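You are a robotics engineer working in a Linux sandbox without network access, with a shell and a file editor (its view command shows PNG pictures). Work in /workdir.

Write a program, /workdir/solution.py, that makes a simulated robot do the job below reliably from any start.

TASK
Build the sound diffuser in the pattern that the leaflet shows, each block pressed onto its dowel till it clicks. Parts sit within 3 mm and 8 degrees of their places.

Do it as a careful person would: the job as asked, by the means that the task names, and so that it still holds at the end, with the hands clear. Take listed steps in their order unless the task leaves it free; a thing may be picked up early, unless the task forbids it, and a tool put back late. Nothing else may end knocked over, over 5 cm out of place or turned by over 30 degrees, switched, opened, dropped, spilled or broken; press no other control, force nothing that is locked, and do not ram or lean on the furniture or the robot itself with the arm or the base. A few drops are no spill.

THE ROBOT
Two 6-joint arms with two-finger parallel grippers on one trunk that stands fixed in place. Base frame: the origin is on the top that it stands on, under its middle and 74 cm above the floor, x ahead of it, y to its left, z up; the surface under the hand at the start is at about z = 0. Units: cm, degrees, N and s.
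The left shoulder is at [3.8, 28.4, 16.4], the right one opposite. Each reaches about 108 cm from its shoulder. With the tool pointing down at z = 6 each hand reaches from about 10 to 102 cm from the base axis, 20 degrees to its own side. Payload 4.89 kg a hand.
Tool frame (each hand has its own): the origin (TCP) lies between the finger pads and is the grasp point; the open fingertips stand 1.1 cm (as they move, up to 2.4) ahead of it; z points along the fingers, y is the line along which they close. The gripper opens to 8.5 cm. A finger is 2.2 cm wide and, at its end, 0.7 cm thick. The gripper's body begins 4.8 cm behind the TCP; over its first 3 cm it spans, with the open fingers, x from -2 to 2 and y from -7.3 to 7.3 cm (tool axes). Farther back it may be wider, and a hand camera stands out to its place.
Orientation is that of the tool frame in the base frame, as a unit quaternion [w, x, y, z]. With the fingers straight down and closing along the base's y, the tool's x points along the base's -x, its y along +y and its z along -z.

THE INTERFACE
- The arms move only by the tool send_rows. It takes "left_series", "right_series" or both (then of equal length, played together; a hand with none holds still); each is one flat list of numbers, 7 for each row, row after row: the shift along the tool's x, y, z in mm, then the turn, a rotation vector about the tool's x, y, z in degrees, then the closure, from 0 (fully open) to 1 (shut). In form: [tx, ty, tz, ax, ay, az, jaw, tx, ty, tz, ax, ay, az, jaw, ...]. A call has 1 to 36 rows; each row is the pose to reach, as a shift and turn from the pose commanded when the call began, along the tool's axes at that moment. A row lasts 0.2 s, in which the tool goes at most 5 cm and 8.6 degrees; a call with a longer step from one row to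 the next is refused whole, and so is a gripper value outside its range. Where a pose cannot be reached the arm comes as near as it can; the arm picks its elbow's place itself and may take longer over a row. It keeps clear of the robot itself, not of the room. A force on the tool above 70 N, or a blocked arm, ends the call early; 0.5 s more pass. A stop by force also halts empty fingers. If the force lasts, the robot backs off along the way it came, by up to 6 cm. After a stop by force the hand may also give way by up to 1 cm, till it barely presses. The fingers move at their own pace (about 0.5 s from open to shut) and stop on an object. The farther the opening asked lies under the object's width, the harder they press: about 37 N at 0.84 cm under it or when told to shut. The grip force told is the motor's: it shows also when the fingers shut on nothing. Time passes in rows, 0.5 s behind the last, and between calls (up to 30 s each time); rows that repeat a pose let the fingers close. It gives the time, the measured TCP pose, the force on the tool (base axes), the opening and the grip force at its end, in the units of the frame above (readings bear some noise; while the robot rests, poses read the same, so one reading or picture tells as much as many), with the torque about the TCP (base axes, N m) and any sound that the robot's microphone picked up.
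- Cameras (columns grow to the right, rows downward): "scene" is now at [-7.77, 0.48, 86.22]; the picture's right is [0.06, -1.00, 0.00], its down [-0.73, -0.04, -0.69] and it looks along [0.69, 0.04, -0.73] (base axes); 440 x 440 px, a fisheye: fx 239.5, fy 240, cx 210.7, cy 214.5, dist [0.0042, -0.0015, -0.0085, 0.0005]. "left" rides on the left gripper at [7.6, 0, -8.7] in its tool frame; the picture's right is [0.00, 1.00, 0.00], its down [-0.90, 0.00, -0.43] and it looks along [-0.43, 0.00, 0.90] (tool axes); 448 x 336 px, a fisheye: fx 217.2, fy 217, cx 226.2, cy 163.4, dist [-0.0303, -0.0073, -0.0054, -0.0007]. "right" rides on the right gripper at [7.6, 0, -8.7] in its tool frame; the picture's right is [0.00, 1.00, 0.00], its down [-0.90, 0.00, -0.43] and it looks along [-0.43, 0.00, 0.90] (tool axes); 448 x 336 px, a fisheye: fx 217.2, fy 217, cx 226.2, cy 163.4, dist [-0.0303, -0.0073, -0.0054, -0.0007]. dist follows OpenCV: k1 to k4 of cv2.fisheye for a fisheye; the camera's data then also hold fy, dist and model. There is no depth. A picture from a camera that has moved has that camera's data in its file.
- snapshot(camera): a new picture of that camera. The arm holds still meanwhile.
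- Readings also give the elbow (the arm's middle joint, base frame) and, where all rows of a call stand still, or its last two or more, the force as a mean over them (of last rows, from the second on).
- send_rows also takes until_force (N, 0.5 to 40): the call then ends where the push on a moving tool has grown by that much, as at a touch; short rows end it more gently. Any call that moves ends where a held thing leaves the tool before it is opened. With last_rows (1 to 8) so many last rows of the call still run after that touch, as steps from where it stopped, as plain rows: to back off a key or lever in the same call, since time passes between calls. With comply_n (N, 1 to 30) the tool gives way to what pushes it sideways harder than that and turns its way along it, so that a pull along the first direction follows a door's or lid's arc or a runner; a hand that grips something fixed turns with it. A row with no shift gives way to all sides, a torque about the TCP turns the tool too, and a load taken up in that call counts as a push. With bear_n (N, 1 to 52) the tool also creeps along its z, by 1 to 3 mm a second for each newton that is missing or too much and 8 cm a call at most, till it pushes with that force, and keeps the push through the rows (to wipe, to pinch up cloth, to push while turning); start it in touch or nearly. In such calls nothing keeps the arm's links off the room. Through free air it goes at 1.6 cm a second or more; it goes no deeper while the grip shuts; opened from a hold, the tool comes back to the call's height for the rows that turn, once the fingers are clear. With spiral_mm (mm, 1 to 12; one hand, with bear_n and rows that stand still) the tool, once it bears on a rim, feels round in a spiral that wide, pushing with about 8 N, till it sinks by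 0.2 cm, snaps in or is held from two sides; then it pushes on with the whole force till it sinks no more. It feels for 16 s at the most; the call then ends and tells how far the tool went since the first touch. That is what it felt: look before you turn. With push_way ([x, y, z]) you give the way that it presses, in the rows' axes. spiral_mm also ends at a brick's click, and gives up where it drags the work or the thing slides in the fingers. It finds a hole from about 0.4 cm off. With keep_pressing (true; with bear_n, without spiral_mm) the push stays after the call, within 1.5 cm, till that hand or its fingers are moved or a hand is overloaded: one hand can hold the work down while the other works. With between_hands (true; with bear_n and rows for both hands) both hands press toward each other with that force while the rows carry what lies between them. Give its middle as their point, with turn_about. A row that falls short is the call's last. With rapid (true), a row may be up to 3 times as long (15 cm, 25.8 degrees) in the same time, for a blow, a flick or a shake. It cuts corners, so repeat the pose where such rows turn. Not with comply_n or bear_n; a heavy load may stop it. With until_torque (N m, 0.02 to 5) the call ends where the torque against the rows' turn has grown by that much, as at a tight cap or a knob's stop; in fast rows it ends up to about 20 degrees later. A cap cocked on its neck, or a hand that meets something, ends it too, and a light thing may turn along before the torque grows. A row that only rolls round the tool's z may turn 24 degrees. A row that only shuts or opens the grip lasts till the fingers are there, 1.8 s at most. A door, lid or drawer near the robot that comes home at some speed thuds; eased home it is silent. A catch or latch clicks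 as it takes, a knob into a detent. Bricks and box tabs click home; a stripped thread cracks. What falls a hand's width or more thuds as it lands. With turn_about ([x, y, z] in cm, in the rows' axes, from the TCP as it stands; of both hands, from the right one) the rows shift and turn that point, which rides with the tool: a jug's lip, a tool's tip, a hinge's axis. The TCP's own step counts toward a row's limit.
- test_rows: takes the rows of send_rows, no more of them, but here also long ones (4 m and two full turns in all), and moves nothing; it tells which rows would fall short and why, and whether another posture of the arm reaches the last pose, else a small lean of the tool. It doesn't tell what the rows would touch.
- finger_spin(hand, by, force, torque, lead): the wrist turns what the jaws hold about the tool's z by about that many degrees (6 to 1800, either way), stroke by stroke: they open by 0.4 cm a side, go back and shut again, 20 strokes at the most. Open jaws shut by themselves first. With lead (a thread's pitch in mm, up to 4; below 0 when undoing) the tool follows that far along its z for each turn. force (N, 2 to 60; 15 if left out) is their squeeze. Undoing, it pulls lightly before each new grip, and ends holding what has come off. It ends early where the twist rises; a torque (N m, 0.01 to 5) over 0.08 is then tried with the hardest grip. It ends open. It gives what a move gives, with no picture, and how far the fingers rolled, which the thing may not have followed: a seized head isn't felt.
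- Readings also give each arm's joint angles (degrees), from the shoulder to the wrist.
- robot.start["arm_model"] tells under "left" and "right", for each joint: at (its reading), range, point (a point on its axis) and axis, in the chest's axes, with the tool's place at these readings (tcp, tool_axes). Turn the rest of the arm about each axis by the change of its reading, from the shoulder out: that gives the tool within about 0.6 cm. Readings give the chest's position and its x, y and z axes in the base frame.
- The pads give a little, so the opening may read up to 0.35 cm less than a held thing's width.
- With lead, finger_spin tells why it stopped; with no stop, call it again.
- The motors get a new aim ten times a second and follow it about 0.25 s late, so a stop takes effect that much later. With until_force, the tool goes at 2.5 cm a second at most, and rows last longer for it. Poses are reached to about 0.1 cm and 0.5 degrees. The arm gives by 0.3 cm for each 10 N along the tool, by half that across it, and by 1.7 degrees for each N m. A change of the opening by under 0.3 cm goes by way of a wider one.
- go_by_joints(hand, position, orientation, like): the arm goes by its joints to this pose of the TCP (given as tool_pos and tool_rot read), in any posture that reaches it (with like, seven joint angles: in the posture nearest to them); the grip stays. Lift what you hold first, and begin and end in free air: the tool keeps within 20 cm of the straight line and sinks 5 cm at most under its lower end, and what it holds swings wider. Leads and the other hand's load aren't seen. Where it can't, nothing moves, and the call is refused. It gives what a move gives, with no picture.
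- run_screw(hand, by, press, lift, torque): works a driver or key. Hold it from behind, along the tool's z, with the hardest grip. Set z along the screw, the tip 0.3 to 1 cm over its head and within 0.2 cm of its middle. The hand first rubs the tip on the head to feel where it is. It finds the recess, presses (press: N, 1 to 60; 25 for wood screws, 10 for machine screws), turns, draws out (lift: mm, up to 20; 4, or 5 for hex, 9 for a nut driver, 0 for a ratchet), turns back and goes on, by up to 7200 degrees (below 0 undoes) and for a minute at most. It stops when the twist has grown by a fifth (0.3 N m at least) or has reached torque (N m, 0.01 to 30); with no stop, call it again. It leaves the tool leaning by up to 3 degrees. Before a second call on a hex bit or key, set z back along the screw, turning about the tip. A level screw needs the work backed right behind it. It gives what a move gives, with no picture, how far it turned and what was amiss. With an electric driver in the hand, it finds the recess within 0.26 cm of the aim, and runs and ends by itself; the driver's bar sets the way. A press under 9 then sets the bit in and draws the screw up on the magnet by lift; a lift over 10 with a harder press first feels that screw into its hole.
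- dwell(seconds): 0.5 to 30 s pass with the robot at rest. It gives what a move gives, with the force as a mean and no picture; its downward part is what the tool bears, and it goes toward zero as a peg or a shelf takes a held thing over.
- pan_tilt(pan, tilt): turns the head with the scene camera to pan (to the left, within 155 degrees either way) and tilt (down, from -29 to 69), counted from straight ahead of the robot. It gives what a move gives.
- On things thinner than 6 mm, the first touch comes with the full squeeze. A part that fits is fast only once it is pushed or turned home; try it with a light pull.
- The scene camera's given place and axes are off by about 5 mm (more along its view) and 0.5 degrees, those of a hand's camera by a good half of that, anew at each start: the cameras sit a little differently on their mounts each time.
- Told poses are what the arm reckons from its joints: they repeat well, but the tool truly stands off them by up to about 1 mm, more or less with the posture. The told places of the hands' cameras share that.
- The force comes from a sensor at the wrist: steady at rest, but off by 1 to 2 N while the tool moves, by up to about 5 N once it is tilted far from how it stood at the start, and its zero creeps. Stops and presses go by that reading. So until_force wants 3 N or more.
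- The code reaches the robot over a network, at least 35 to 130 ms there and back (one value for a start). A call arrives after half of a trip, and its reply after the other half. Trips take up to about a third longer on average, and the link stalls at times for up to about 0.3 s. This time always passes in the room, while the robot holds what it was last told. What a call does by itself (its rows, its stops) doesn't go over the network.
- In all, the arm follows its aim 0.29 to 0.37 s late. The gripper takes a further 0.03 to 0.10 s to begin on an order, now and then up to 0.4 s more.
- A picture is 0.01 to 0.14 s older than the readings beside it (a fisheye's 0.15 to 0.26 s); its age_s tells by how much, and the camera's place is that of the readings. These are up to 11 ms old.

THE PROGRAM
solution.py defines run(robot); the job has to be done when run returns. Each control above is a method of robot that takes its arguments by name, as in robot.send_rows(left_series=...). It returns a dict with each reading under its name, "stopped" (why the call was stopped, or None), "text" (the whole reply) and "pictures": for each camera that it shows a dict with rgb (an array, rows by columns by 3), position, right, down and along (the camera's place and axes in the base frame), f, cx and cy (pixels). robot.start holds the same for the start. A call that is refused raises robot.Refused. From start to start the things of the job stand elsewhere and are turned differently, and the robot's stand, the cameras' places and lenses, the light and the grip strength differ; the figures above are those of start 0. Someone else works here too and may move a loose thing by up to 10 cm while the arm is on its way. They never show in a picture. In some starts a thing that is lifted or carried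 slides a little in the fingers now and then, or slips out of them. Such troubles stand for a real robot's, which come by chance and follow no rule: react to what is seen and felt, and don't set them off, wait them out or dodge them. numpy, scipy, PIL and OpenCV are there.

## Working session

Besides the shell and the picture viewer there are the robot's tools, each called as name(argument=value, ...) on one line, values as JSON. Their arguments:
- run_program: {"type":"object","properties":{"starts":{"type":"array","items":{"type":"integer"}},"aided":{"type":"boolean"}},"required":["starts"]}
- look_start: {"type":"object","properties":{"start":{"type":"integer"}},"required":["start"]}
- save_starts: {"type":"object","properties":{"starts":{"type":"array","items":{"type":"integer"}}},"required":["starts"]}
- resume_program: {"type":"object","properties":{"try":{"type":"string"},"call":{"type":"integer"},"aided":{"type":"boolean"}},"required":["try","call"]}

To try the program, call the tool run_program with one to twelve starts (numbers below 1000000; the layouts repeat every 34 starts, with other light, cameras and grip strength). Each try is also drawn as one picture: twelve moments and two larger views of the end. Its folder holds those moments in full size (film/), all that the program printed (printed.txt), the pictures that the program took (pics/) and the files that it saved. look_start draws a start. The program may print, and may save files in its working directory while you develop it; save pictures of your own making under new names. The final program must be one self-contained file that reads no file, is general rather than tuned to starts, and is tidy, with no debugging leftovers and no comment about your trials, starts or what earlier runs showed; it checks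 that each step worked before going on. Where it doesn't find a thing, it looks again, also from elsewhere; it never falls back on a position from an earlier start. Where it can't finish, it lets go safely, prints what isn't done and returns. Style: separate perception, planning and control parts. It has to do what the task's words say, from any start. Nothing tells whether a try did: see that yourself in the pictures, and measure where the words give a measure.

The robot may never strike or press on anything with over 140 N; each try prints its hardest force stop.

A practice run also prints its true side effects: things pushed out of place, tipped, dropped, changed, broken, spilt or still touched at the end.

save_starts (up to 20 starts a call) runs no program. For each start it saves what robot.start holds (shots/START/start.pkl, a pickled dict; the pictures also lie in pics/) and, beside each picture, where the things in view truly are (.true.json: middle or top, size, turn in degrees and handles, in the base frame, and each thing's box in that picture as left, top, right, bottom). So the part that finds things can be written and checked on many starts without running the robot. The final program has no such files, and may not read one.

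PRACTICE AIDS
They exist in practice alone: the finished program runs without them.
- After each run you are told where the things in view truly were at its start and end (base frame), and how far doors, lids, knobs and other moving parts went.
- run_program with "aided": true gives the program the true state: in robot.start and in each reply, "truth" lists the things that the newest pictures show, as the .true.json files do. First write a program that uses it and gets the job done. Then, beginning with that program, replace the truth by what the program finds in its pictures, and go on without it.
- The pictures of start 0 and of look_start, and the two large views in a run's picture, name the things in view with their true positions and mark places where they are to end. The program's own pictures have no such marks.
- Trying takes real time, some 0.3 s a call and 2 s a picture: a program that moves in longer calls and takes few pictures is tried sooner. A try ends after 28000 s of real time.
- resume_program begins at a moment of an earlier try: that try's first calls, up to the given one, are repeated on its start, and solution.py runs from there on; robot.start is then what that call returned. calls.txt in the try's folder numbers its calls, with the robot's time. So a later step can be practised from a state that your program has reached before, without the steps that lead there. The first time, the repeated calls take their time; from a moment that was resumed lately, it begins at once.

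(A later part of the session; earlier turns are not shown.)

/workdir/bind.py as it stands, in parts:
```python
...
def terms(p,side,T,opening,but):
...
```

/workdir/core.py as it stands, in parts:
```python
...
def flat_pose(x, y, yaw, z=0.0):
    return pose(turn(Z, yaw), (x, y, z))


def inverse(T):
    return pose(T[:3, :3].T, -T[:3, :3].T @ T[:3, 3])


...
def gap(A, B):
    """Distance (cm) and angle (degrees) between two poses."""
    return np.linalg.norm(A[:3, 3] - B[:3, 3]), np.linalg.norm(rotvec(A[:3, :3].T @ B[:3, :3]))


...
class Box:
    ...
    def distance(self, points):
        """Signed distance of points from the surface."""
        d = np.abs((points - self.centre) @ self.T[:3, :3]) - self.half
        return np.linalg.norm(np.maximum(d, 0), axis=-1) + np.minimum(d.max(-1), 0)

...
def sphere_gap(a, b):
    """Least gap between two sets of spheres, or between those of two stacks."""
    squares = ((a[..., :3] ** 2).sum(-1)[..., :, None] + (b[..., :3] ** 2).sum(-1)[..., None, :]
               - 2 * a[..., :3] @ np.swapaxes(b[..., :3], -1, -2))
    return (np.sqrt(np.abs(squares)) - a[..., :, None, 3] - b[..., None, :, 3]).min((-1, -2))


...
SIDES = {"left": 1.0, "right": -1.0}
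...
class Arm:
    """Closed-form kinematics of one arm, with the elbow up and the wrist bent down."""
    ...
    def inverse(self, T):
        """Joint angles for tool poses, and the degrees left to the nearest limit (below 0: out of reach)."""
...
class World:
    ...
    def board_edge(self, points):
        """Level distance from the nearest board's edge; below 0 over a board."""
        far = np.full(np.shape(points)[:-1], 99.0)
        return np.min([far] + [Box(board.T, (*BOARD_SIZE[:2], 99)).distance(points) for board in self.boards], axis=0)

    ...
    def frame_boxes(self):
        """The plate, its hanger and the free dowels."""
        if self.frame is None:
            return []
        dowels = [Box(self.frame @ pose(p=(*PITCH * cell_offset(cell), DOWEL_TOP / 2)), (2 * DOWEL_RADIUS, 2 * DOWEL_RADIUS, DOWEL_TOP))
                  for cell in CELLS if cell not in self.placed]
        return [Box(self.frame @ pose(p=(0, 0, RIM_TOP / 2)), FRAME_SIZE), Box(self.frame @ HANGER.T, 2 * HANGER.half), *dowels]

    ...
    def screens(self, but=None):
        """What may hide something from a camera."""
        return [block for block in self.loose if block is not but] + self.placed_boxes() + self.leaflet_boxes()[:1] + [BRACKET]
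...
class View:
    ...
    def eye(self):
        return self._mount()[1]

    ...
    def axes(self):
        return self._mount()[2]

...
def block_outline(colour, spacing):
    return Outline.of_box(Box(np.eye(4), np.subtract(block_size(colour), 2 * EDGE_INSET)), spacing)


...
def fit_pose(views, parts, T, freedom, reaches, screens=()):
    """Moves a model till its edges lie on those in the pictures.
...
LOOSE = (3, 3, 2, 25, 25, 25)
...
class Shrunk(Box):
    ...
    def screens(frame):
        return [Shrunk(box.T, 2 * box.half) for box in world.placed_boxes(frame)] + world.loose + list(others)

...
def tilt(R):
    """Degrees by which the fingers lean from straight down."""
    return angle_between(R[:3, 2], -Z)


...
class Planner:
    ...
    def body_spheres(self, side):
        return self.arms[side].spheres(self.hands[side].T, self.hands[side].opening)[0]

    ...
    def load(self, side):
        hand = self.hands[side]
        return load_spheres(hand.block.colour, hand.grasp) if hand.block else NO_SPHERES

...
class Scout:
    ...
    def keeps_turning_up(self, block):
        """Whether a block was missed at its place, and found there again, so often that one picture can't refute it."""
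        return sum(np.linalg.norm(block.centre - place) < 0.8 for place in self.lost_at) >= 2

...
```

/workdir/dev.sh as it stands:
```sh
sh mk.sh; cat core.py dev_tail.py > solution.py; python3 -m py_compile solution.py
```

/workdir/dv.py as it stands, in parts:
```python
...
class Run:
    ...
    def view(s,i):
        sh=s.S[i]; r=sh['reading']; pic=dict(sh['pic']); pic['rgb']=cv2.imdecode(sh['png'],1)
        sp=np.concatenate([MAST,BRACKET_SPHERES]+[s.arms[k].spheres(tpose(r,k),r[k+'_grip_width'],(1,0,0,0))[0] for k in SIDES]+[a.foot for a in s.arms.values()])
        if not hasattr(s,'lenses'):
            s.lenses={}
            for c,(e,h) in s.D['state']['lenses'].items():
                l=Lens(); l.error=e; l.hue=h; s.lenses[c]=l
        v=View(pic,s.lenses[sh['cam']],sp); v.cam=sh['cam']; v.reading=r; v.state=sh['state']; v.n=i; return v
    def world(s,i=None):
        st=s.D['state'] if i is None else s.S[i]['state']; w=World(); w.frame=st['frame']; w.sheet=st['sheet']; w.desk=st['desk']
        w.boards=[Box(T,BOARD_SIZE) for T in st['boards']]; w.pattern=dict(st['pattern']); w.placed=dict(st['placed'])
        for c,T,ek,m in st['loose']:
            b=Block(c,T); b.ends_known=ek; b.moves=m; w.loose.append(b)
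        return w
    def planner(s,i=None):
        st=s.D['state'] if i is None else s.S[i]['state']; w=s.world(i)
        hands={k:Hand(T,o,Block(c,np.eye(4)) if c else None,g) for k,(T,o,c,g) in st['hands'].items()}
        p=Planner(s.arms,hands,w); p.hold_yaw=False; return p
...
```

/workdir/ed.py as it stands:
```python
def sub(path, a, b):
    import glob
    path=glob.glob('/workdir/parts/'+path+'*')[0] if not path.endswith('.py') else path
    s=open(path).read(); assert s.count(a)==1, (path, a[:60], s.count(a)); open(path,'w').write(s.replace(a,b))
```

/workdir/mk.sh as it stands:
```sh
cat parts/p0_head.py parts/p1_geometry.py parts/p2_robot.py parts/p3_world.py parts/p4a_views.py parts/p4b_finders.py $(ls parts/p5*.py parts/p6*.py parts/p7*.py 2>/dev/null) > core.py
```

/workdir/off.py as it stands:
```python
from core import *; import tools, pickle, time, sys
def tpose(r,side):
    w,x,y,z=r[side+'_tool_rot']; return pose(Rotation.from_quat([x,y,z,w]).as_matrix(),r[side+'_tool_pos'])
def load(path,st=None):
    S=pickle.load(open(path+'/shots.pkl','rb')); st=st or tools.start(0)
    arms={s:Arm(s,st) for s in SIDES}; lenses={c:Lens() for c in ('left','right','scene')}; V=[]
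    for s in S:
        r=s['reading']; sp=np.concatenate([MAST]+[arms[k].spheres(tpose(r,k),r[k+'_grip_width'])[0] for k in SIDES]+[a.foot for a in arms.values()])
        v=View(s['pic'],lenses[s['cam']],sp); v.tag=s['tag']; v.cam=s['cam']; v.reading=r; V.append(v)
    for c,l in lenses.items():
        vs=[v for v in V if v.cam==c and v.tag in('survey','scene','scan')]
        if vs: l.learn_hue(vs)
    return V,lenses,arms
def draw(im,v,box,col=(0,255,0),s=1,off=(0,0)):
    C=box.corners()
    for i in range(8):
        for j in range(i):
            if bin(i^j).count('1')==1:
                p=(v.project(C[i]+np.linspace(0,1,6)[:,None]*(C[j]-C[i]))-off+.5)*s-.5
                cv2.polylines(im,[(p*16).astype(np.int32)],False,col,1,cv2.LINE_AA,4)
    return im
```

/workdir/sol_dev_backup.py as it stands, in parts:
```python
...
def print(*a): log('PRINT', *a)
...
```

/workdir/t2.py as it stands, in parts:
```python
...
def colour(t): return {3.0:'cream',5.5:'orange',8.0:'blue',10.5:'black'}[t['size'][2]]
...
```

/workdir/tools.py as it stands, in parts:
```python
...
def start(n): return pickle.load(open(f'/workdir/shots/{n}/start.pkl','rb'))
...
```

View /workdir/v/a.png

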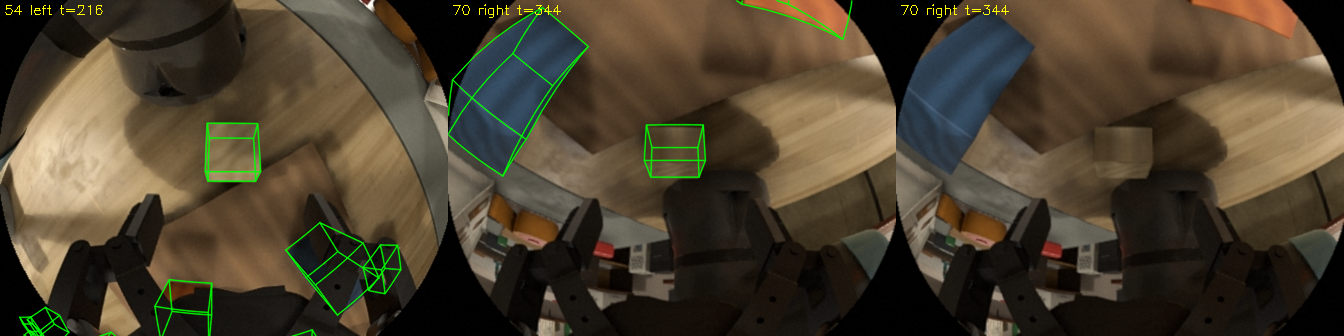

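```bash
cd /workdir && cat > t13.py <<'EOF'
from dv import *
R=Run('022_start52'); r=R.S[77]['reading']; print({k:r[k] for k in r if 'left' in k or 'right_j' in k})
p=R.planner(77); import bind
print(bind.terms(p,'left',p.hands['left'].T,4.5,None), sphere_gap(p.body_spheres('left'),p.body_spheres('right')))
rng=np.random.default_rng(0); S=[]; G=[]
for name in ('022_start43','022_start50','022_start52','022_start41','021_start40'):
    R=Run(name)
    for i in range(35,len(R.S),2):
        v=R.view(i); w=R.world(i)
        if not w.pattern or v.eye[2]>30: continue
        hit=v.eye+v.axes[2]*v.eye[2]/-v.axes[2][2]
        for k in range(8):
            c=hit+rng.uniform(-8,8,3)*(1,1,0); z=1.5+1.1*(w.board_edge(c)<0)
            if min(b.distance(c+z*Z) for b in w.screens()+w.frame_boxes())<4: continue
            T=flat_pose(c[0],c[1],rng.uniform(0,90),z)
            f=fit_pose([v],[(block_outline('cream',.7),'cream')],T,LOOSE,(.5,.3,.25),w.screens())
            if f.count>=24 and gap(f.T,T)[0]<0.5: S.append(f.support)
        for b in w.loose:
            if b.colour=='cream' and np.linalg.norm(b.centre-v.eye)<30:
                f=fit_pose([v],[(block_outline('cream',.7),'cream')],b.T,LOOSE,(.5,.3,.25),w.screens(b))
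                if f.count>=24: G.append(round(f.support,2))
print(len(S),np.percentile(S,[50,90,99,100])); print(sorted(G))
EOF
python3 t13.py; ls runs/022_start52/film
```

```text
{'left_tool_pos': [39.64, -18.45, 6.55], 'left_tool_rot': [-0.425, 0.001, 0.905, 0.002], 'left_ft_force': [1.0, 0.8, -1.1], 'left_ft_torque': [-0.09, 0.08, 0.07], 'left_grip_width': 4.46, 'left_grip_force': 32.7, 'left_joint angles': [39.6, 54.0, 0.0, 54.6, 65.6, 60.9, 27.7], 'left_elbow': [32.12, 19.5, 41.4], 'right_joint angles': [59.9, -4.8, 0.0, 59.7, 54.7, 90.0, 0.1], "left joints allow a turn about the tool's z of": [200.0, -140.0]}
({}, np.float64(42.58946030762581), array([39.55, 54.04, 54.59, 65.6 , 60.89, 27.73])) 11.73658354459624
190 [0.17 0.3  0.47 0.64]
[0.28, 0.3, 0.57, 0.86, 0.87, 0.91, 0.95, 0.96, 0.96, 0.96, 0.97, 0.98, 0.98, 0.98, 1.0]
00_0s.png
01_30s.png
02_57s.png
03_99s.png
04_141s.png
05_199s.png
06_248s.png
07_343s.png
08_430s.png
09_592s.png
10_698s.png
11_786s.png
```

```bash
cd /workdir && cat > e5.py <<'EOF'
from ed import sub
sub('p4b', '''def seems_gone(view, block, screens):
''', '''def shows_edges(view, block, screens):
    """Whether a picture shows a block's edges at its place, whatever the shade does to its colour."""
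    fit = fit_pose([view], [(block_outline(block.colour, 0.7), block.colour)], block.T, LOOSE, (0.5, 0.3, 0.25), screens)
    return fit.count >= 24 and fit.support > 0.8 and gap(fit.T, block.T)[0] < 0.5


def seems_gone(view, block, screens):
''')
sub('p4b', '''    return fill < 0.2 or (fit.count >= 16 and (fit.support < 0.3 or gap(fit.T, block.T)[0] > 1.3))
''', '''    misfit = fit.count >= 16 and (fit.support < 0.3 or gap(fit.T, block.T)[0] > 1.3)
    return (fill < 0.2 or misfit) and not shows_edges(view, block, screens)
''')
sub('p7', '''        elif not self.keeps_turning_up(block):
''', '''        elif not (shows_edges(view, block, screens) or self.keeps_turning_up(block)):
''')
EOF
python3 e5.py && ./dev.sh
```

```text
(no output)
```

run_program(starts=[54,55,56,57,58,59,60,61,64,65,66,67])

```text
start 54: the program ran to its end; ended at 766 s after 385 calls; force stops 0; side effects: none; picture: runs/023_start54/film.png
truly, at the start (base frame, cm): diffuser frame middle [34.8, -15.9, 1.6], turned -85.0 degrees; diffuser block middle [25.8, 28.4, 2.6], turned -100.0 degrees; diffuser block middle [17.7, -8.4, 1.5], turned -161.0 degrees; diffuser block middle [40.1, 20.4, 2.6], turned -50.0 degrees; diffuser block middle [53.2, -50.3, 2.8], turned 127.0 degrees; diffuser block middle [25.2, 1.2, 4.6], turned 141.0 degrees; diffuser block middle [15.2, -31.1, 4.0], turned -84.0 degrees; diffuser block middle [36.5, 34.6, 4.5], turned -154.0 degrees; diffuser block middle [27.8, -59.9, 3.3], turned -174.0 degrees; diffuser block middle [36.4, 2.4, 3.6], turned -25.0 degrees; diffuser block middle [36.5, -38.6, 6.4], turned 74.0 degrees; diffuser block middle [9.8, 8.3, 2.3], turned 54.0 degrees; diffuser block middle [40.8, -64.5, 2.3],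 turned -164.0 degrees; diffuser leaflet middle [61.5, -7.5, 13.3], turned -91.0 degrees; block board middle [33.5, -43.5, 0.6], turned -90.0 degrees; block board middle [33.5, 17.5, 0.6], turned -90.0 degrees
truly, at the end (base frame, cm): diffuser frame middle [34.7, -15.9, 1.6], turned -85.0 degrees; diffuser block middle [27.9, -9.4, 3.5], turned -175.0 degrees; diffuser block middle [33.0, -13.7, 3.5], turned -175.0 degrees; diffuser block middle [38.1, -18.0, 3.5], turned -85.0 degrees; diffuser block middle [33.8, -23.1, 4.8], turned 5.0 degrees; diffuser block middle [38.5, -22.7, 6.0], turned -175.0 degrees; diffuser block middle [33.4, -18.4, 6.0], turned -85.0 degrees; diffuser block middle [28.3, -14.1, 6.0], turned 95.0 degrees; diffuser block middle [28.7, -18.8, 4.8], turned -85.0 degrees; diffuser block middle [37.2, -8.6, 4.8], turned 5.0 degrees; diffuser block middle [29.1, -23.5, 7.3], turned 95.0 degrees; diffuser block middle [32.6, -9.0, 7.3], turned -85.0 degrees; diffuser block middle [37.6, -13.3, 7.3], turned -85.0 degrees
truly, parts that move: film viewer take-up reel turns from 0 (shut) to 360 (open) degrees: 0 at the start, 0 to 0 on the way, 0 at the end

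start 55: the program ran to its end; ended at 736 s after 363 calls; force stops 0; side effects: none; picture: runs/023_start55/film.png
truly, at the start (base frame, cm): diffuser frame middle [35.9, 1.6, 1.6], turned -170.0 degrees; diffuser block middle [30.7, 45.8, 2.6], turned -51.0 degrees; diffuser block middle [28.2, -29.8, 2.6], turned 91.0 degrees; diffuser block middle [19.1, 15.5, 1.5], turned 91.0 degrees; diffuser block middle [38.5, -44.9, 3.4], turned 45.0 degrees; diffuser block middle [45.5, 21.8, 5.1], turned 160.0 degrees; diffuser block middle [41.7, -18.0, 5.1], turned -76.0 degrees; diffuser block middle [20.1, 41.2, 4.0], turned 160.0 degrees; diffuser block middle [56.2, -39.4, 3.4], turned 166.0 degrees; diffuser block middle [30.3, 14.4, 2.3], turned -176.0 degrees; diffuser block middle [46.3, -26.6, 6.4], turned -56.0 degrees; diffuser block middle [48.4, 31.2, 6.4], turned 27.0 degrees; diffuser block middle [15.3, -29.1, 2.3], turned -173.0 degrees; diffuser leaflet middle [65.4, -1.8, 13.3], turned -90.0 degrees; block board middle [38.5, 32.5, 0.6], turned -90.0 degrees; block board middle [38.5, -28.5, 0.6], turned -90.0 degrees
truly, at the end (base frame, cm): diffuser frame middle [35.6, 1.8, 1.6], turned -170.0 degrees; diffuser block middle [37.6, 3.8, 3.5], turned -80.0 degrees; diffuser block middle [33.9, -1.7, 3.5], turned 100.0 degrees; diffuser block middle [41.4, 9.2, 3.5], turned 101.0 degrees; diffuser block middle [28.4, 2.1, 4.8], turned 101.0 degrees; diffuser block middle [36.8, 8.4, 6.0], turned 100.0 degrees; diffuser block middle [29.2, -2.6, 6.0], turned -80.0 degrees; diffuser block middle [33.0, 2.9, 6.0], turned 101.0 degrees; diffuser block middle [43.1, 0.0, 4.8], turned -169.0 degrees; diffuser block middle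 [32.2, 7.5, 4.8], turned 10.0 degrees; diffuser block middle [42.3, 4.6, 7.3], turned -79.0 degrees; diffuser block middle [38.5, -0.9, 7.3], turned -79.0 degrees; diffuser block middle [27.5, 6.7, 7.3], turned 100.0 degrees
truly, parts that move: film viewer take-up reel turns from 0 (shut) to 360 (open) degrees: 0 at the start, 0 to 0 on the way, 0 at the end

start 56: the program ran to its end; ended at 751 s after 370 calls; force stops 0; side effects: none; picture: runs/023_start56/film.png
truly, at the start (base frame, cm): diffuser frame middle [26.6, -2.5, 1.6], turned -1.0 degrees; diffuser block middle [28.4, 12.9, 2.6], turned 62.0 degrees; diffuser block middle [23.9, -32.2, 2.6], turned -149.0 degrees; diffuser block middle [22.8, 23.5, 2.6], turned -14.0 degrees; diffuser block middle [24.3, -47.9, 3.9], turned 73.0 degrees; diffuser block middle [37.0, 24.4, 5.1], turned 107.0 degrees; diffuser block middle [45.4, -20.9, 4.0], turned -82.0 degrees; diffuser block middle [36.4, 13.7, 5.1], turned 42.0 degrees; diffuser block middle [38.2, -39.9, 3.9], turned 17.0 degrees; diffuser block middle [56.7, 31.6, 2.3], turned 69.0 degrees; diffuser block middle [47.2, -37.7, 6.4], turned 0.0 degrees; diffuser block middle [50.2, -10.9, 5.3], turned -58.0 degrees; diffuser block middle [40.9, -60.3, 2.3], turned 154.0 degrees; diffuser leaflet middle [66.1, -2.3, 13.3], turned -89.0 degrees; block board middle [36.4, 25.6, 0.6], turned -88.0 degrees; block board middle [37.1, -37.2, 0.6], turned -93.0 degrees
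truly, at the end (base frame, cm): diffuser frame middle [26.4, -2.6, 1.6], turned -1.0 degrees; diffuser block middle [24.0, -4.1, 3.5], turned -1.0 degrees; diffuser block middle [19.3, -8.7, 3.5], turned 179.0 degrees; diffuser block middle [28.8, 0.5, 3.5], turned -1.0 degrees; diffuser block middle [33.4, -4.3, 4.8], turned 89.0 degrees; diffuser block middle [24.0, -8.8, 6.0], turned -1.0 degrees; diffuser block middle [28.7, -4.2, 6.0], turned -91.0 degrees; diffuser block middle [33.5, 0.4, 6.0], turned -1.0 degrees; diffuser block middle [19.4, 0.7, 4.8], turned 179.0 degrees; diffuser block middle [28.7, -8.9, 4.8], turned -1.0 degrees; diffuser block middle [33.4, -9.0, 7.3], turned 89.0 degrees; diffuser block middle [24.1, 0.6, 7.3], turned -1.0 degrees; diffuser block middle [19.3, -4.0, 7.3], turned 179.0 degrees
truly, parts that move: film viewer take-up reel turns from 0 (shut) to 360 (open) degrees: 0 at the start, 0 to 0 on the way, 0 at the end; gear table second top drawer slides from 0 (shut) to 400 (open) mm: 0 at the start, 0 to 0 on the way, 0 at the end

start 57: the program ran to its end; ended at 849 s after 430 calls; force stops 0; side effects: none; picture: runs/023_start57/film.png
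truly, at the start (base frame, cm): diffuser frame middle [37.0, -13.0, 1.6], turned -90.0 degrees; diffuser block middle [23.6, 20.5, 2.6], turned -119.0 degrees; diffuser block middle [50.7, -12.9, 1.5], turned -88.0 degrees; diffuser block middle [33.1, 32.4, 2.4], turned 27.0 degrees; diffuser block middle [38.8, -57.9, 3.9], turned -165.0 degrees; diffuser block middle [39.3, 17.3, 5.1], turned -123.0 degrees; diffuser block middle [22.9, -13.8, 4.0], turned 178.0 degrees; diffuser block middle [47.5, 9.4, 5.1], turned -163.0 degrees; diffuser block middle [34.5, -45.7, 3.9], turned -38.0 degrees; diffuser block middle [41.1, 30.9, 3.9], turned 102.0 degrees; diffuser block middle [26.3, -50.2, 6.4], turned 118.0 degrees; diffuser block middle [63.9, 21.7, 2.3], turned -103.0 degrees; diffuser block middle [25.3, -37.5, 6.4], turned 165.0 degrees; block board middle [38.5, 17.5, 0.6], turned -90.0 degrees; diffuser leaflet middle [66.9, -9.1, 13.3], turned -91.0 degrees; block board middle [35.6, -44.7, 0.6], turned -93.0 degrees
truly, at the end (base frame, cm): diffuser frame middle [36.8, -13.0, 1.6], turned -90.0 degrees; diffuser block middle [35.3, -10.6, 3.5], turned -90.0 degrees; diffuser block middle [40.0, -15.3, 3.5], turned -90.0 degrees; diffuser block middle [30.6, -5.9, 3.5], turned -90.0 degrees; diffuser block middle [30.6, -15.3, 4.8], turned 0.0 degrees; diffuser block middle [30.6, -10.6, 6.0], turned -90.0 degrees; diffuser block middle [35.3, -15.3, 6.0], turned -180.0 degrees; diffuser block middle [40.0, -20.0, 6.0], turned 90.0 degrees; diffuser block middle [35.3, -20.0, 4.8], turned 90.0 degrees; diffuser block middle [40.0, -5.9, 4.8], turned 90.0 degrees; diffuser block middle [40.0, -10.6, 7.3], turned -90.0 degrees; diffuser block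 middle [35.3, -5.9, 7.3], turned 0.0 degrees; diffuser block middle [30.6, -20.0, 7.3], turned -90.0 degrees
truly, parts that move: film viewer take-up reel turns from 0 (shut) to 360 (open) degrees: 0 at the start, 0 to 0 on the way, 0 at the end

start 58: the program ran to its end; ended at 9 s after 5 calls; force stops 0; side effects: none; picture: runs/023_start58/film.png
truly, at the start (base frame, cm): diffuser frame middle [40.5, 3.7, 1.6], turned 103.0 degrees; diffuser block middle [30.8, 52.7, 2.3], turned 29.0 degrees; diffuser block middle [22.8, 6.3, 1.5], turned -180.0 degrees; diffuser block middle [38.7, 24.7, 2.6], turned -168.0 degrees; diffuser block middle [22.8, -18.0, 3.9], turned 96.0 degrees; diffuser block middle [19.0, 42.7, 4.0], turned 7.0 degrees; diffuser block middle [36.3, -14.2, 5.1], turned 18.0 degrees; diffuser block middle [44.0, 57.5, 2.3], turned -107.0 degrees; diffuser block middle [35.8, -25.9, 3.9], turned -118.0 degrees; diffuser block middle [51.9, 46.9, 3.9], turned 133.0 degrees; diffuser block middle [21.5, -1.3, 5.3], turned 139.0 degrees; diffuser block middle [28.6, 43.6, 6.4], turned 126.0 degrees; return box leaflet middle [41.9, 100.0, 13.3], turned -90.0 degrees; diffuser leaflet middle [66.0, 2.9, 13.3], turned -91.0 degrees; red tape gun middle [15.9, 87.4, 2.9], turned 10.0 degrees; patch lead middle [60.0, 85.8, 0.3]
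truly, at the end (base frame, cm): diffuser frame middle [40.5, 3.7, 1.6], turned 103.0 degrees; diffuser block middle [30.8, 52.7, 2.3], turned 29.0 degrees; diffuser block middle [22.8, 6.3, 1.5], turned -180.0 degrees; diffuser block middle [38.7, 24.7, 2.6], turned -168.0 degrees; diffuser block middle [22.8, -18.0, 3.9], turned 96.0 degrees; diffuser block middle [19.0, 42.7, 4.0], turned 7.0 degrees; diffuser block middle [36.3, -14.2, 5.1], turned 18.0 degrees; diffuser block middle [44.0, 57.5, 2.3], turned -107.0 degrees; diffuser block middle [35.8, -25.9, 3.9], turned -118.0 degrees; diffuser block middle [51.9, 46.9, 3.9], turned 133.0 degrees; diffuser block middle [21.5, -1.3, 5.3], turned 139.0 degrees; diffuser block middle [28.6, 43.6, 6.4], turned 126.0 degrees; diffuser block middle [17.0, -35.0, 5.3], turned 99.0 degrees

start 59: the program ran to its end; ended at 1069 s after 496 calls; force stops 0; side effects: none; picture: runs/023_start59/film.png
truly, at the start (base frame, cm): diffuser frame middle [34.2, 1.6, 1.6], turned 169.0 degrees; diffuser block middle [55.3, 28.4, 2.2], turned -57.0 degrees; diffuser block middle [19.3, -36.0, 1.5], turned 2.0 degrees; diffuser block middle [26.2, 18.3, 2.6], turned 34.0 degrees; diffuser block middle [57.0, -44.2, 3.3], turned -145.0 degrees; diffuser block middle [41.2, 26.7, 5.1], turned -115.0 degrees; diffuser block middle [50.5, -13.1, 2.3], turned -117.0 degrees; diffuser block middle [56.3, 41.1, 4.5], turned 46.0 degrees; diffuser block middle [43.4, -27.6, 3.9], turned -44.0 degrees; diffuser block middle [19.4, 29.5, 3.3], turned -130.0 degrees; diffuser block middle [20.1, -17.5, 5.3], turned -139.0 degrees; diffuser block middle [46.2, 52.4, 2.3], turned -25.0 degrees; diffuser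 block middle [14.1, -26.5, 2.3], turned -33.0 degrees; diffuser leaflet middle [66.5, -12.3, 13.3], turned -87.0 degrees; block board middle [38.5, -33.5, 0.6], turned -90.0 degrees; block board middle [37.7, 30.0, 0.6], turned -89.0 degrees
truly, at the end (base frame, cm): diffuser frame middle [34.0, 1.7, 1.6], turned 169.0 degrees; diffuser block middle [36.7, 2.7, 3.5], turned -101.0 degrees; diffuser block middle [31.1, -0.9, 3.5], turned 168.0 degrees; diffuser block middle [42.2, 6.4, 3.5], turned -12.0 degrees; diffuser block middle [27.4, 4.6, 4.8], turned -102.0 degrees; diffuser block middle [37.6, 7.3, 6.0], turned -101.0 degrees; diffuser block middle [32.0, 3.7, 6.0], turned -102.0 degrees; diffuser block middle [26.5, 0.0, 6.0], turned -102.0 degrees; diffuser block middle [33.0, 8.3, 4.8], turned -12.0 degrees; diffuser block middle [40.3, -2.8, 4.8], turned 169.0 degrees; diffuser block middle [41.3, 1.8, 7.3], turned -101.0 degrees; diffuser block middle [35.7, -1.9, 7.3], turned -101.0 degrees; diffuser block middle [28.4, 9.2, 7.3], turned 169.0 degrees
truly, parts that move: film viewer take-up reel turns from 0 (shut) to 360 (open) degrees: 0 at the start, 0 to 0 on the way, 0 at the end

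start 60: the program ran to its end; ended at 828 s after 408 calls; force stops 0; side effects: none; picture: runs/023_start60/film.png
truly, at the start (base frame, cm): diffuser frame middle [34.8, 3.0, 1.6], turned 87.0 degrees; diffuser block middle [25.0, 50.2, 2.6], turned -138.0 degrees; diffuser block middle [26.0, -37.3, 2.6], turned -97.0 degrees; diffuser block middle [49.4, 16.7, 1.5], turned 109.0 degrees; diffuser block middle [37.7, -36.4, 3.9], turned -45.0 degrees; diffuser block middle [37.0, 51.1, 5.1], turned 90.0 degrees; diffuser block middle [35.5, -14.5, 5.1], turned 178.0 degrees; diffuser block middle [41.1, 56.3, 2.3], turned 130.0 degrees; diffuser block middle [17.8, -31.2, 2.3], turned -70.0 degrees; diffuser block middle [19.6, 37.0, 2.8], turned -60.0 degrees; diffuser block middle [19.0, -1.2, 5.3], turned 16.0 degrees; diffuser block middle [27.8, 19.6, 5.3], turned -88.0 degrees; diffuser block middle [37.3, -26.4, 6.4], turned -159.0 degrees; return box leaflet middle [41.9, 100.0, 13.3], turned -90.0 degrees; diffuser leaflet middle [66.4, 4.7, 13.3], turned -86.0 degrees; block board middle [38.5, -23.5, 0.6], turned -90.0 degrees
truly, at the end (base frame, cm): diffuser frame middle [34.7, 3.1, 1.6], turned 87.0 degrees; diffuser block middle [31.7, 5.6, 3.5], turned 87.0 degrees; diffuser block middle [36.1, 0.7, 3.5], turned -93.0 degrees; diffuser block middle [40.6, -4.3, 3.5], turned 87.0 degrees; diffuser block middle [36.6, 10.0, 4.8], turned 87.0 degrees; diffuser block middle [31.9, 10.3, 6.0], turned -93.0 degrees; diffuser block middle [40.8, 0.4, 6.0], turned 177.0 degrees; diffuser block middle [36.4, 5.4, 6.0], turned -93.0 degrees; diffuser block middle [31.2, -3.8, 4.8], turned 177.0 degrees; diffuser block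 middle [41.1, 5.1, 4.8], turned -93.0 degrees; diffuser block middle [41.3, 9.8, 7.3], turned 87.0 degrees; diffuser block middle [31.4, 0.9, 7.3], turned 177.0 degrees; diffuser block middle [35.9, -4.0, 7.3], turned 87.0 degrees
truly, parts that move: film viewer take-up reel turns from 0 (shut) to 360 (open) degrees: 0 at the start, 0 to 0 on the way, 0 at the end; film viewer lamp switch turns from 0 (shut) to 40 (open) degrees: -0 at the start, -0 to -0 on the way, -0 at the end

start 61: the program ran to its end; ended at 1154 s after 578 calls; force stops 0; side effects: none; picture: runs/023_start61/film.png
truly, at the start (base frame, cm): diffuser frame middle [28.4, -3.6, 1.6], turned 72.0 degrees; diffuser block middle [28.2, 42.9, 2.2], turned 175.0 degrees; diffuser block middle [45.9, -3.1, 1.5], turned -149.0 degrees; diffuser block middle [30.3, 17.3, 2.6], turned -175.0 degrees; diffuser block middle [55.7, -51.6, 2.3], turned -155.0 degrees; diffuser block middle [40.2, 38.0, 5.1], turned 152.0 degrees; diffuser block middle [34.2, -45.7, 5.1], turned -3.0 degrees; diffuser block middle [48.3, 20.3, 5.1], turned 129.0 degrees; diffuser block middle [50.1, -16.1, 2.8], turned -96.0 degrees; diffuser block middle [52.5, 36.5, 3.9], turned 174.0 degrees; diffuser block middle [43.2, -25.8, 6.4], turned 29.0 degrees; diffuser block middle [13.8, 30.6, 2.3], turned -68.0 degrees; diffuser block middle [23.6, -42.3, 6.4], turned 85.0 degrees; diffuser leaflet middle [66.8, -9.8, 13.3], turned -90.0 degrees; block board middle [38.5, -33.5, 0.6], turned -90.0 degrees; block board middle [38.5, 27.5, 0.6], turned -90.0 degrees
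truly, at the end (base frame, cm): diffuser frame middle [28.3, -3.7, 1.6], turned 73.0 degrees; diffuser block middle [26.0, -0.5, 3.5], turned -17.0 degrees; diffuser block middle [32.1, -12.3, 3.5], turned -107.0 degrees; diffuser block middle [29.1, -6.4, 3.5], turned 162.0 degrees; diffuser block middle [23.2, -9.5, 4.8], turned -17.0 degrees; diffuser block middle [27.4, 4.0, 6.0], turned 73.0 degrees; diffuser block middle [33.5, -7.8, 6.0], turned 73.0 degrees; diffuser block middle [30.5, -1.9, 6.0], turned 163.0 degrees; diffuser block middle [31.9, 2.6, 4.8], turned -18.0 degrees; diffuser block middle [35.0, -3.3, 4.8], turned 73.0 degrees; diffuser block middle [36.4, 1.2, 7.3], turned 72.0 degrees; diffuser block middle [24.6, -5.0, 7.3], turned 72.0 degrees; diffuser block middle [27.7, -10.9, 7.3], turned -108.0 degrees
truly, parts that move: film viewer take-up reel turns from 0 (shut) to 360 (open) degrees: 0 at the start, 0 to 0 on the way, 0 at the end; gear table second top drawer slides from 0 (shut) to 400 (open) mm: 0 at the start, 0 to 0 on the way, 0 at the end

start 64: the program ran to its end; ended at 844 s after 445 calls; force stops 0; side effects: none; picture: runs/023_start64/film.png
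truly, at the start (base frame, cm): diffuser frame middle [29.5, 5.8, 1.6], turned 89.0 degrees; diffuser block middle [19.7, 25.2, 1.5], turned -164.0 degrees; diffuser block middle [29.0, -26.9, 2.6], turned 164.0 degrees; diffuser block middle [39.2, 24.0, 2.6], turned 120.0 degrees; diffuser block middle [50.9, -7.7, 3.5], turned -38.0 degrees; diffuser block middle [46.0, 15.5, 4.0], turned -22.0 degrees; diffuser block middle [39.9, -27.6, 5.1], turned 43.0 degrees; diffuser block middle [36.3, 33.9, 5.1], turned -69.0 degrees; diffuser block middle [30.4, -39.9, 3.3], turned 103.0 degrees; diffuser block middle [26.7, 37.2, 3.9], turned -177.0 degrees; diffuser block middle [15.2, -16.5, 2.3], turned 97.0 degrees; diffuser block middle [46.0, 60.0, 2.3], turned 152.0 degrees; diffuser block middle [62.8, -22.4, 2.3], turned 26.0 degrees; block board middle [38.5, -23.5, 0.6], turned -90.0 degrees; diffuser leaflet middle [67.4, 15.2, 13.3], turned -92.0 degrees; block board middle [38.5, 37.5, 0.6], turned -90.0 degrees
truly, at the end (base frame, cm): diffuser frame middle [29.4, 6.0, 1.6], turned 89.0 degrees; diffuser block middle [26.3, 8.4, 3.5], turned 179.0 degrees; diffuser block middle [30.9, 3.6, 3.5], turned 179.0 degrees; diffuser block middle [35.5, -1.2, 3.5], turned 88.0 degrees; diffuser block middle [31.2, 13.0, 4.8], turned -1.0 degrees; diffuser block middle [31.0, 8.3, 6.0], turned -2.0 degrees; diffuser block middle [26.5, 13.1, 6.0], turned 178.0 degrees; diffuser block middle [35.6, 3.5, 6.0], turned 178.0 degrees; diffuser block middle [26.1, -1.0, 4.8], turned 178.0 degrees; diffuser block middle [35.7, 8.2, 4.8], turned 179.0 degrees; diffuser block middle [26.2, 3.7, 7.3], turned -2.0 degrees; diffuser block middle [35.9, 12.9, 7.3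], turned 179.0 degrees; diffuser block middle [30.8, -1.1, 7.3], turned 88.0 degrees
truly, parts that move: film viewer take-up reel turns from 0 (shut) to 360 (open) degrees: 0 at the start, 0 to 0 on the way, 0 at the end

start 65: the program ran to its end; ended at 629 s after 327 calls; force stops 0; side effects: none; picture: runs/023_start65/film.png
truly, at the start (base frame, cm): diffuser frame middle [39.3, 6.1, 1.6], turned 1.0 degrees; diffuser block middle [21.0, 14.4, 1.5], turned -68.0 degrees; diffuser block middle [32.5, -21.9, 2.6], turned -124.0 degrees; diffuser block middle [55.1, 39.4, 2.3], turned -91.0 degrees; diffuser block middle [36.5, -12.8, 3.9], turned 80.0 degrees; diffuser block middle [50.9, 20.4, 4.0], turned 99.0 degrees; diffuser block middle [20.0, 4.4, 4.0], turned -159.0 degrees; diffuser block middle [41.9, 29.1, 5.1], turned 91.0 degrees; diffuser block middle [57.0, -20.2, 3.2], turned 80.0 degrees; diffuser block middle [35.9, 21.3, 3.4], turned -125.0 degrees; diffuser block middle [37.7, -31.8, 6.4], turned -30.0 degrees; diffuser block middle [34.1, 41.6, 6.4], turned 170.0 degrees; diffuser block middle [27.1, -34.6, 6.4], turned 55.0 degrees; diffuser leaflet middle [66.8, 9.3, 13.3], turned -93.0 degrees; block board middle [38.5, -23.5, 0.6], turned -90.0 degrees; block board middle [38.5, 37.5, 0.6], turned -90.0 degrees
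truly, at the end (base frame, cm): diffuser frame middle [39.1, 6.1, 1.6], turned 1.0 degrees; diffuser block middle [32.1, -0.3, 3.5], turned -89.0 degrees; diffuser block middle [41.4, 9.3, 3.5], turned -89.0 degrees; diffuser block middle [36.8, 4.5, 3.5], turned -179.0 degrees; diffuser block middle [46.2, 4.6, 4.8], turned 91.0 degrees; diffuser block middle [46.1, 9.3, 6.0], turned -179.0 degrees; diffuser block middle [41.5, 4.6, 6.0], turned -179.0 degrees; diffuser block middle [36.8, -0.2, 6.0], turned 91.0 degrees; diffuser block middle [32.0, 9.1, 4.8], turned -179.0 degrees; diffuser block middle [41.5, -0.1, 4.8], turned -179.0 degrees; diffuser block middle [32.1, 4.4, 7.3], turned 91.0 degrees; diffuser block middle [36.7, 9.2, 7.3], turned -180.0 degrees; diffuser block middle [46.2, -0.1, 7.3], turned -179.0 degrees
truly, parts that move: film viewer take-up reel turns from 0 (shut) to 360 (open) degrees: 0 at the start, 0 to 0 on the way, 0 at the end

start 66: the program ran to its end; ended at 627 s after 305 calls; force stops 0; side effects: none; picture: runs/023_start66/film.png
truly, at the start (base frame, cm): diffuser frame middle [22.7, -9.1, 1.6], turned 6.0 degrees; diffuser block middle [56.1, 25.1, 2.1], turned -55.0 degrees; diffuser block middle [33.4, -52.0, 2.6], turned -103.0 degrees; diffuser block middle [33.6, 13.5, 2.6], turned 77.0 degrees; diffuser block middle [39.0, -18.7, 2.8], turned 57.0 degrees; diffuser block middle [41.8, 16.4, 5.1], turned -45.0 degrees; diffuser block middle [45.6, -50.6, 5.1], turned -16.0 degrees; diffuser block middle [47.6, 25.5, 5.1], turned -159.0 degrees; diffuser block middle [52.9, -46.7, 3.9], turned -112.0 degrees; diffuser block middle [21.0, 10.2, 3.4], turned -127.0 degrees; diffuser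 block middle [40.7, -33.6, 6.4], turned 104.0 degrees; diffuser block middle [41.2, -6.7, 5.3], turned -128.0 degrees; diffuser block middle [26.0, -40.8, 6.4], turned -135.0 degrees; diffuser leaflet middle [67.5, -11.4, 13.3], turned -92.0 degrees; block board middle [38.5, -38.5, 0.6], turned -90.0 degrees; film viewer plug middle [19.7, -73.5, 21.5], turned 90.0 degrees
truly, at the end (base frame, cm): diffuser frame middle [22.7, -9.2, 1.6], turned 6.0 degrees; diffuser block middle [20.6, -11.1, 3.5], turned -174.0 degrees; diffuser block middle [24.7, -5.9, 3.5], turned 6.0 degrees; diffuser block middle [16.4, -16.2, 3.5], turned 6.0 degrees; diffuser block middle [25.7, -15.2, 4.8], turned 96.0 degrees; diffuser block middle [29.4, -5.4, 6.0], turned 6.0 degrees; diffuser block middle [25.2, -10.6, 6.0], turned 95.0 degrees; diffuser block middle [21.1, -15.7, 6.0], turned 96.0 degrees; diffuser block middle [15.4, -6.9, 4.8], turned 6.0 degrees; diffuser block middle [29.9, -10.1, 4.8], turned -84.0 degrees; diffuser block middle [20.1, -6.4, 7.3], turned -84.0 degrees; diffuser block middle [15.9, -11.5, 7.3], turned 6.0 degrees; diffuser block middle [30.4, -14.7, 7.3], turned 6.0 degrees
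truly, parts that move: film viewer take-up reel turns from 0 (shut) to 360 (open) degrees: 0 at the start, 0 to 0 on the way, 0 at the end; gear table second top drawer slides from 0 (shut) to 400 (open) mm: 0 at the start, 0 to 0 on the way, 0 at the end

start 67: the program ran to its end; ended at 838 s after 414 calls; force stops 0; side effects: none; picture: runs/023_start67/film.png
truly, at the start (base frame, cm): diffuser frame middle [22.1, -4.5, 1.6], turned -105.0 degrees; diffuser block middle [21.7, 30.7, 2.6], turned 30.0 degrees; diffuser block middle [50.4, -35.0, 1.5], turned 86.0 degrees; diffuser block middle [24.1, 42.5, 2.4], turned -43.0 degrees; diffuser block middle [22.5, -34.6, 3.9], turned 1.0 degrees; diffuser block middle [42.2, 6.9, 4.0], turned -65.0 degrees; diffuser block middle [30.4, -53.4, 2.3], turned -29.0 degrees; diffuser block middle [54.5, 26.2, 2.3], turned -36.0 degrees; diffuser block middle [13.3, -28.0, 2.8], turned 128.0 degrees; diffuser block middle [47.8, 37.7, 3.9], turned -138.0 degrees; diffuser block middle [44.6, -14.0, 5.3], turned 6.0 degrees; diffuser block middle [35.9, 19.6, 6.4], turned 113.0 degrees; diffuser block middle [50.8, -43.4, 5.3], turned 105.0 degrees; diffuser leaflet middle [62.8, -8.6, 13.3], turned -92.0 degrees; block board middle [32.3, -33.4, 0.6], turned -89.0 degrees; block board middle [33.5, 27.5, 0.6], turned -90.0 degrees
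truly, at the end (base frame, cm): diffuser frame middle [21.7, -4.3, 1.6], turned -105.0 degrees; diffuser block middle [24.2, -7.3, 3.5], turned -15.0 degrees; diffuser block middle [20.8, -1.6, 3.5], turned 165.0 degrees; diffuser block middle [17.5, 4.1, 3.5], turned 165.0 degrees; diffuser block middle [26.6, 1.8, 4.8], turned 165.0 degrees; diffuser block middle [16.3, -0.4, 6.0], turned -105.0 degrees; diffuser block middle [19.6, -6.1, 6.0], turned -15.0 degrees; diffuser block middle [23.0, -11.9, 6.0], turned 165.0 degrees; diffuser block middle [18.4, -10.7, 4.8], turned 165.0 degrees; diffuser block middle [15.1, -5.0, 4.8], turned 75.0 degrees; diffuser block middle [25.4, -2.8, 7.3], turned -15.0 degrees; diffuser block middle [22.0, 2.9, 7.3], turned 165.0 degrees; diffuser block middle [13.9, -9.5, 7.3], turned 75.0 degrees
truly, parts that move: film viewer take-up reel turns from 0 (shut) to 360 (open) degrees: 0 at the start, 0 to 0 on the way, 0 at the end
```

```bash
cd /workdir; cat runs/023_start58/log.txt | cut -c1-200; ./sm 023 150 10 | grep -v "slipped\|END placed 12"; python3 dv.py 023_start58 n 0 1 2 3 4 5 2>&1 | tail -1
```

```text
[1 p3]   SHORT l [40.96 91.96 38.  ] [40.87, 91.81, 35.46] [-67.7, 57.0, 0.0, 2.0, 239.1, -90.0, 112.3] t: 1.0
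left_tool_pos: [40.87, 91.81, 35.46]
left_tool_rot: [0.001, 0.0, 1.0, 0.001]
left_ft_force: [0.1, -0.1, -0.3]
left_ft_torque: [0.0, -0.03, 0.02]
left_grip_width: 8.51
left_grip_force: 0.0
left_
[1 p3] PRINT Stopping: the left hand didn't arrive: None
[4 p3]   SHORT l [32.93 72.47 57.  ] [33.31, 73.9, 55.75] [-68.2, 29.4, 0.0, 17.9, 227.5, -89.7, 175.2] t: 3.8
left_tool_pos: [33.31, 73.9, 55.75]
left_tool_rot: [0.003, -0.525, 0.851, -0.001]
left_ft_force: [0.5, 0.1, -0.2]
left_ft_torque: [-0.02, 0.04, 0.02]
left_grip_width: 8.51
left_grip_force: 0.0

[4 p3] PRINT While clearing the hands: the left hand didn't arrive: None
[5 p3]   SHORT l [32.69 72.68 57.  ] [33.13, 73.77, 55.93] [-68.4, 29.3, 0.0, 17.7, 227.2, -89.7, 175.4] t: 4.8
left_tool_pos: [33.13, 73.77, 55.93]
left_tool_rot: [0.002, -0.529, 0.849, -0.001]
left_ft_force: [0.3, 0.2, -0.1]
left_ft_torque: [-0.04, 0.02, 0.02]
left_grip_width: 8.51
left_grip_force: 0.0
[5 p3] PRINT While clearing the hands: the left hand didn't arrive: None
[6 p3]   SHORT l [32.62 72.74 57.  ] [32.93, 73.76, 56.04] [-68.6, 29.1, 0.0, 17.9, 227.1, -89.7, 175.2] t: 5.8
left_tool_pos: [32.93, 73.76, 56.04]
left_tool_rot: [0.002, -0.529, 0.849, -0.002]
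left_ft_force: [0.8, 0.0, -0.3]
left_ft_torque: [0.01, 0.09, 0.02]
left_grip_width: 8.51
left_grip_force: 0.0

[9 p3] PRINT Not done: the dowels at (row, column) [(0, 0), (0, 1), (0, 2), (0, 3), (1, 0), (1, 1), (1, 2), (1, 3), (2, 0), (2, 1), (2, 2), (2, 3)] have no block.
[9 p3] END placed 0 calls 5 real 9 cpu 0
== 023_start54
== 023_start55
== 023_start56
[160 p33] SHORT l [23.89 -32.27 11.39] [23.38, -32.17, 11.44] [66.6, 41.2, 0.0, 67.8, 108.8, 89.8, 8.2] t: 159.6
[171 p34] LOSE cream[23.9 -32.34 2.6] t0 s0.92
[171 p34] the cream block wasn't grasped
== 023_start57
[201 p39] NO SEATING [0.64 0.01 0.05] [-0.09 -0.08 0.05]
[351 p52] LOSE orange[34.68 -45.3 3.85] t0 s0.91
[351 p52] the orange block wasn't grasped
== 023_start58
[1 p3] SHORT l [40.96 91.96 38.] [40.87, 91.81, 35.46] [-67.7, 57.0, 0.0, 2.0, 239.1, -90.0, 112.3] t: 1.0
[1 p3] Stopping: the left hand didn't arrive: None
[4 p3] SHORT l [32.93 72.47 57.] [33.31, 73.9, 55.75] [-68.2, 29.4, 0.0, 17.9, 227.5, -89.7, 175.2] t: 3.8
[4 p3] While clearing the hands: the left hand didn't arrive: None
[5 p3] SHORT l [32.69 72.68 57.] [33.13, 73.77, 55.93] [-68.4, 29.3, 0.0, 17.7, 227.2, -89.7, 175.4] t: 4.8
[5 p3] While clearing the hands: the left hand didn't arrive: None
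[6 p3] SHORT l [32.62 72.74 57.] [32.93, 73.76, 56.04] [-68.6, 29.1, 0.0, 17.9, 227.1, -89.7, 175.2] t: 5.8
[9 p3] Not done: the dowels at (row, column) [(0, 0), (0, 1), (0, 2), (0, 3), (1, 0), (1, 1), (1, 2), (1, 3), (2, 0), (2, 1), (2, 2), (2, 3)] have no 
[9 p3] END placed 0 calls 5 real 9 cpu 0
== 023_start59
[346 p50] SHORT l [19.23 -34.92 3.35] [19.18, -34.6, 4.71] [68.7, 41.9, 0.0, 82.9, 138.8, 84.9, -19.2] t: 345.6
[347 p50] SHORT l [19.18 -33.11 10.11] [19.2, -32.72, 11.48] [68.1, 34.9, 0.0, 83.7, 132.7, 84.7, -19.8] t: 347.4
[349 p50] LOSE cream[19.26 -35.94 1.5] t0 s0.95
[349 p50] the cream block wasn't grasped
[408 p56] SHORT l [19.35 -34.91 3.35] [19.3, -34.62, 4.71] [68.6, 42.0, 0.0, 82.8, 138.9, 84.9, 160.8] t: 408.5
[410 p56] SHORT l [19.35 -34.91 3.35] [19.3, -34.62, 4.7] [68.6, 42.0, 0.0, 82.8, 138.9, 84.9, 160.8] t: 409.7
[412 p56] SHORT l [19.3 -33.1 10.11] [19.32, -32.78, 11.42] [68.0, 35.0, 0.0, 83.7, 132.8, 84.7, 160.2] t: 411.5
[412 p56] LOSE cream[19.38 -35.93 1.5] t0 s0.90
[412 p56] the cream block wasn't grasped
== 023_start60
[142 p31] LOSE cream[49.39 16.69 1.5] t0 s0.90
[142 p31] the cream block wasn't grasped
== 023_start61
[985 p114] LOSE black[44.93 22.38 3.39] t96 s0.95
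[985 p114] the black block isn't where it was
== 023_start64
[230 p55] LOSE cream[29.12 -27.01 2.6] t0 s0.92
[230 p55] the cream block isn't where it was
[366 p67] SHORT r [47.02 -38.3 56.26] [47.46, -38.44, 56.04] [-13.9, -4.7, 0.0, 61.5, 57.0, 89.9, -2.8] t: 365.6
== 023_start65
== 023_start66
[181 p35] SHORT l [46.54 39.01 57.01] [46.59, 38.46, 57.5] [-14.0, -4.4, 0.0, 58.6, 54.2, 90.4, 1.1] t: 181.1
[221 p38] SHORT r [47.86 -35.16 53.07] [48.41, -34.95, 52.9] [-8.6, -4.8, 0.0, 66.8, 61.6, 90.2, -4.7] t: 221.0
[222 p38] SHORT r [46.54 -38.98 57.02] [47.18, -38.84, 56.83] [-14.4, -4.1, 0.0, 59.4, 55.0, 90.2, 0.1] t: 222.3
== 023_start67
IndexError: list index out of range
```

save_starts(starts=[58,92,126,160,194,68,69,70,71,72,73,74,75,76,77,78,79,80,81,82])

```text
shots/58: start.pkl, pics/000_scene.true.json, pics/000_right.true.json, pics/000_left.true.json
shots/92: start.pkl, pics/000_scene.true.json, pics/000_right.true.json, pics/000_left.true.json
shots/126: start.pkl, pics/000_scene.true.json, pics/000_right.true.json, pics/000_left.true.json
shots/160: start.pkl, pics/000_scene.true.json, pics/000_right.true.json, pics/000_left.true.json
shots/194: start.pkl, pics/000_scene.true.json, pics/000_right.true.json, pics/000_left.true.json
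shots/68: start.pkl, pics/000_scene.true.json, pics/000_right.true.json, pics/000_left.true.json
shots/69: start.pkl, pics/000_scene.true.json, pics/000_right.true.json, pics/000_left.true.json
shots/70: start.pkl, pics/000_scene.true.json, pics/000_right.true.json, pics/000_left.true.json
shots/71: start.pkl, pics/000_scene.true.json, pics/000_right.true.json, pics/000_left.true.json
shots/72: start.pkl, pics/000_scene.true.json, pics/000_right.true.json, pics/000_left.true.json
shots/73: start.pkl, pics/000_scene.true.json, pics/000_right.true.json, pics/000_left.true.json
shots/74: start.pkl, pics/000_scene.true.json, pics/000_right.true.json, pics/000_left.true.json
shots/75: start.pkl, pics/000_scene.true.json, pics/000_right.true.json, pics/000_left.true.json
shots/76: start.pkl, pics/000_scene.true.json, pics/000_right.true.json, pics/000_left.true.json
shots/77: start.pkl, pics/000_scene.true.json, pics/000_right.true.json, pics/000_left.true.json
shots/78: start.pkl, pics/000_scene.true.json, pics/000_right.true.json, pics/000_left.true.json
shots/79: start.pkl, pics/000_scene.true.json, pics/000_right.true.json, pics/000_left.true.json
shots/80: start.pkl, pics/000_scene.true.json, pics/000_right.true.json, pics/000_left.true.json
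shots/81: start.pkl, pics/000_scene.true.json, pics/000_right.true.json, pics/000_left.true.json
shots/82: start.pkl, pics/000_scene.true.json, pics/000_right.true.json, pics/000_left.true.json
```

```bash
cd /workdir && cat > t14.py <<'EOF'
from dv import *
import os
seen=[]
for d in sorted(glob.glob('shots/*/start.pkl'), key=lambda d:int(d.split('/')[1])):
    n=int(d.split('/')[1]); st=pickle.load(open(d,'rb'))
    for side in SIDES:
        q=np.delete(st[side+'_joint angles'],2); arm=Arm(side,st); T=tpose(st,side); qi,sp=arm.inverse(T)
        seen.append((*q,*T[:3,3]))
        if np.abs(q-qi[0]).max()>2 or sp[0]<25 or abs(T[1,3])>62 or tilt(T)>3 or T[2,3]<20: print(n,n%34,side,q,T[:3,3],round(tilt(T)),sp.round())
seen=np.array(seen); print(len(seen)); print(np.percentile(seen,[0,5,50,95,100],axis=0))
print(st['arm_model']['left']['range'])
EOF
python3 t14.py
```

```text
4 4 right [-85.5 -16.  103.2  87.2  90.  -85.5] [ 22.28 -78.26  34.96] 0 [60.]
58 24 left [-67.7  57.2   2.3 239.5 -90.  112.3] [40.96 91.96 35.18] 0 [61.]
72 4 right [-90.9 -20.3 110.8  90.4  90.  -90.9] [ 18.82 -76.62  31.72] 0 [53.]
92 24 left [-50.1   0.9  81.2  82.1  90.  -50.2] [48.01 71.4  40.13] 0 [65.]
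194 24 left [-50.2   1.2  83.9  85.2  90.  -50.2] [48.33 71.82 37.98] 0 [65.]
120
[[-90.9  -49.7    2.3   69.9  -90.   -90.9   18.82 -78.26  24.18]
 [-38.8  -17.13  72.9   87.19  89.9  -32.78  40.65 -44.63  25.69]
 [  3.65   5.65  88.5   95.5   90.     3.9   55.56  -6.04  29.7 ]
 [ 25.21  18.13 110.81 102.05  90.1   27.26  65.34  44.32  35.05]
 [ 39.2   57.2  119.4  239.5   90.3  112.3   67.85  91.96  40.13]]
[[-170.0, 170.0], [-95.0, 112.0], [0.0, 0.0], [2.0, 164.0], [-66.0, 273.0], [-170.0, 170.0], [-175.0, 175.0]]
```

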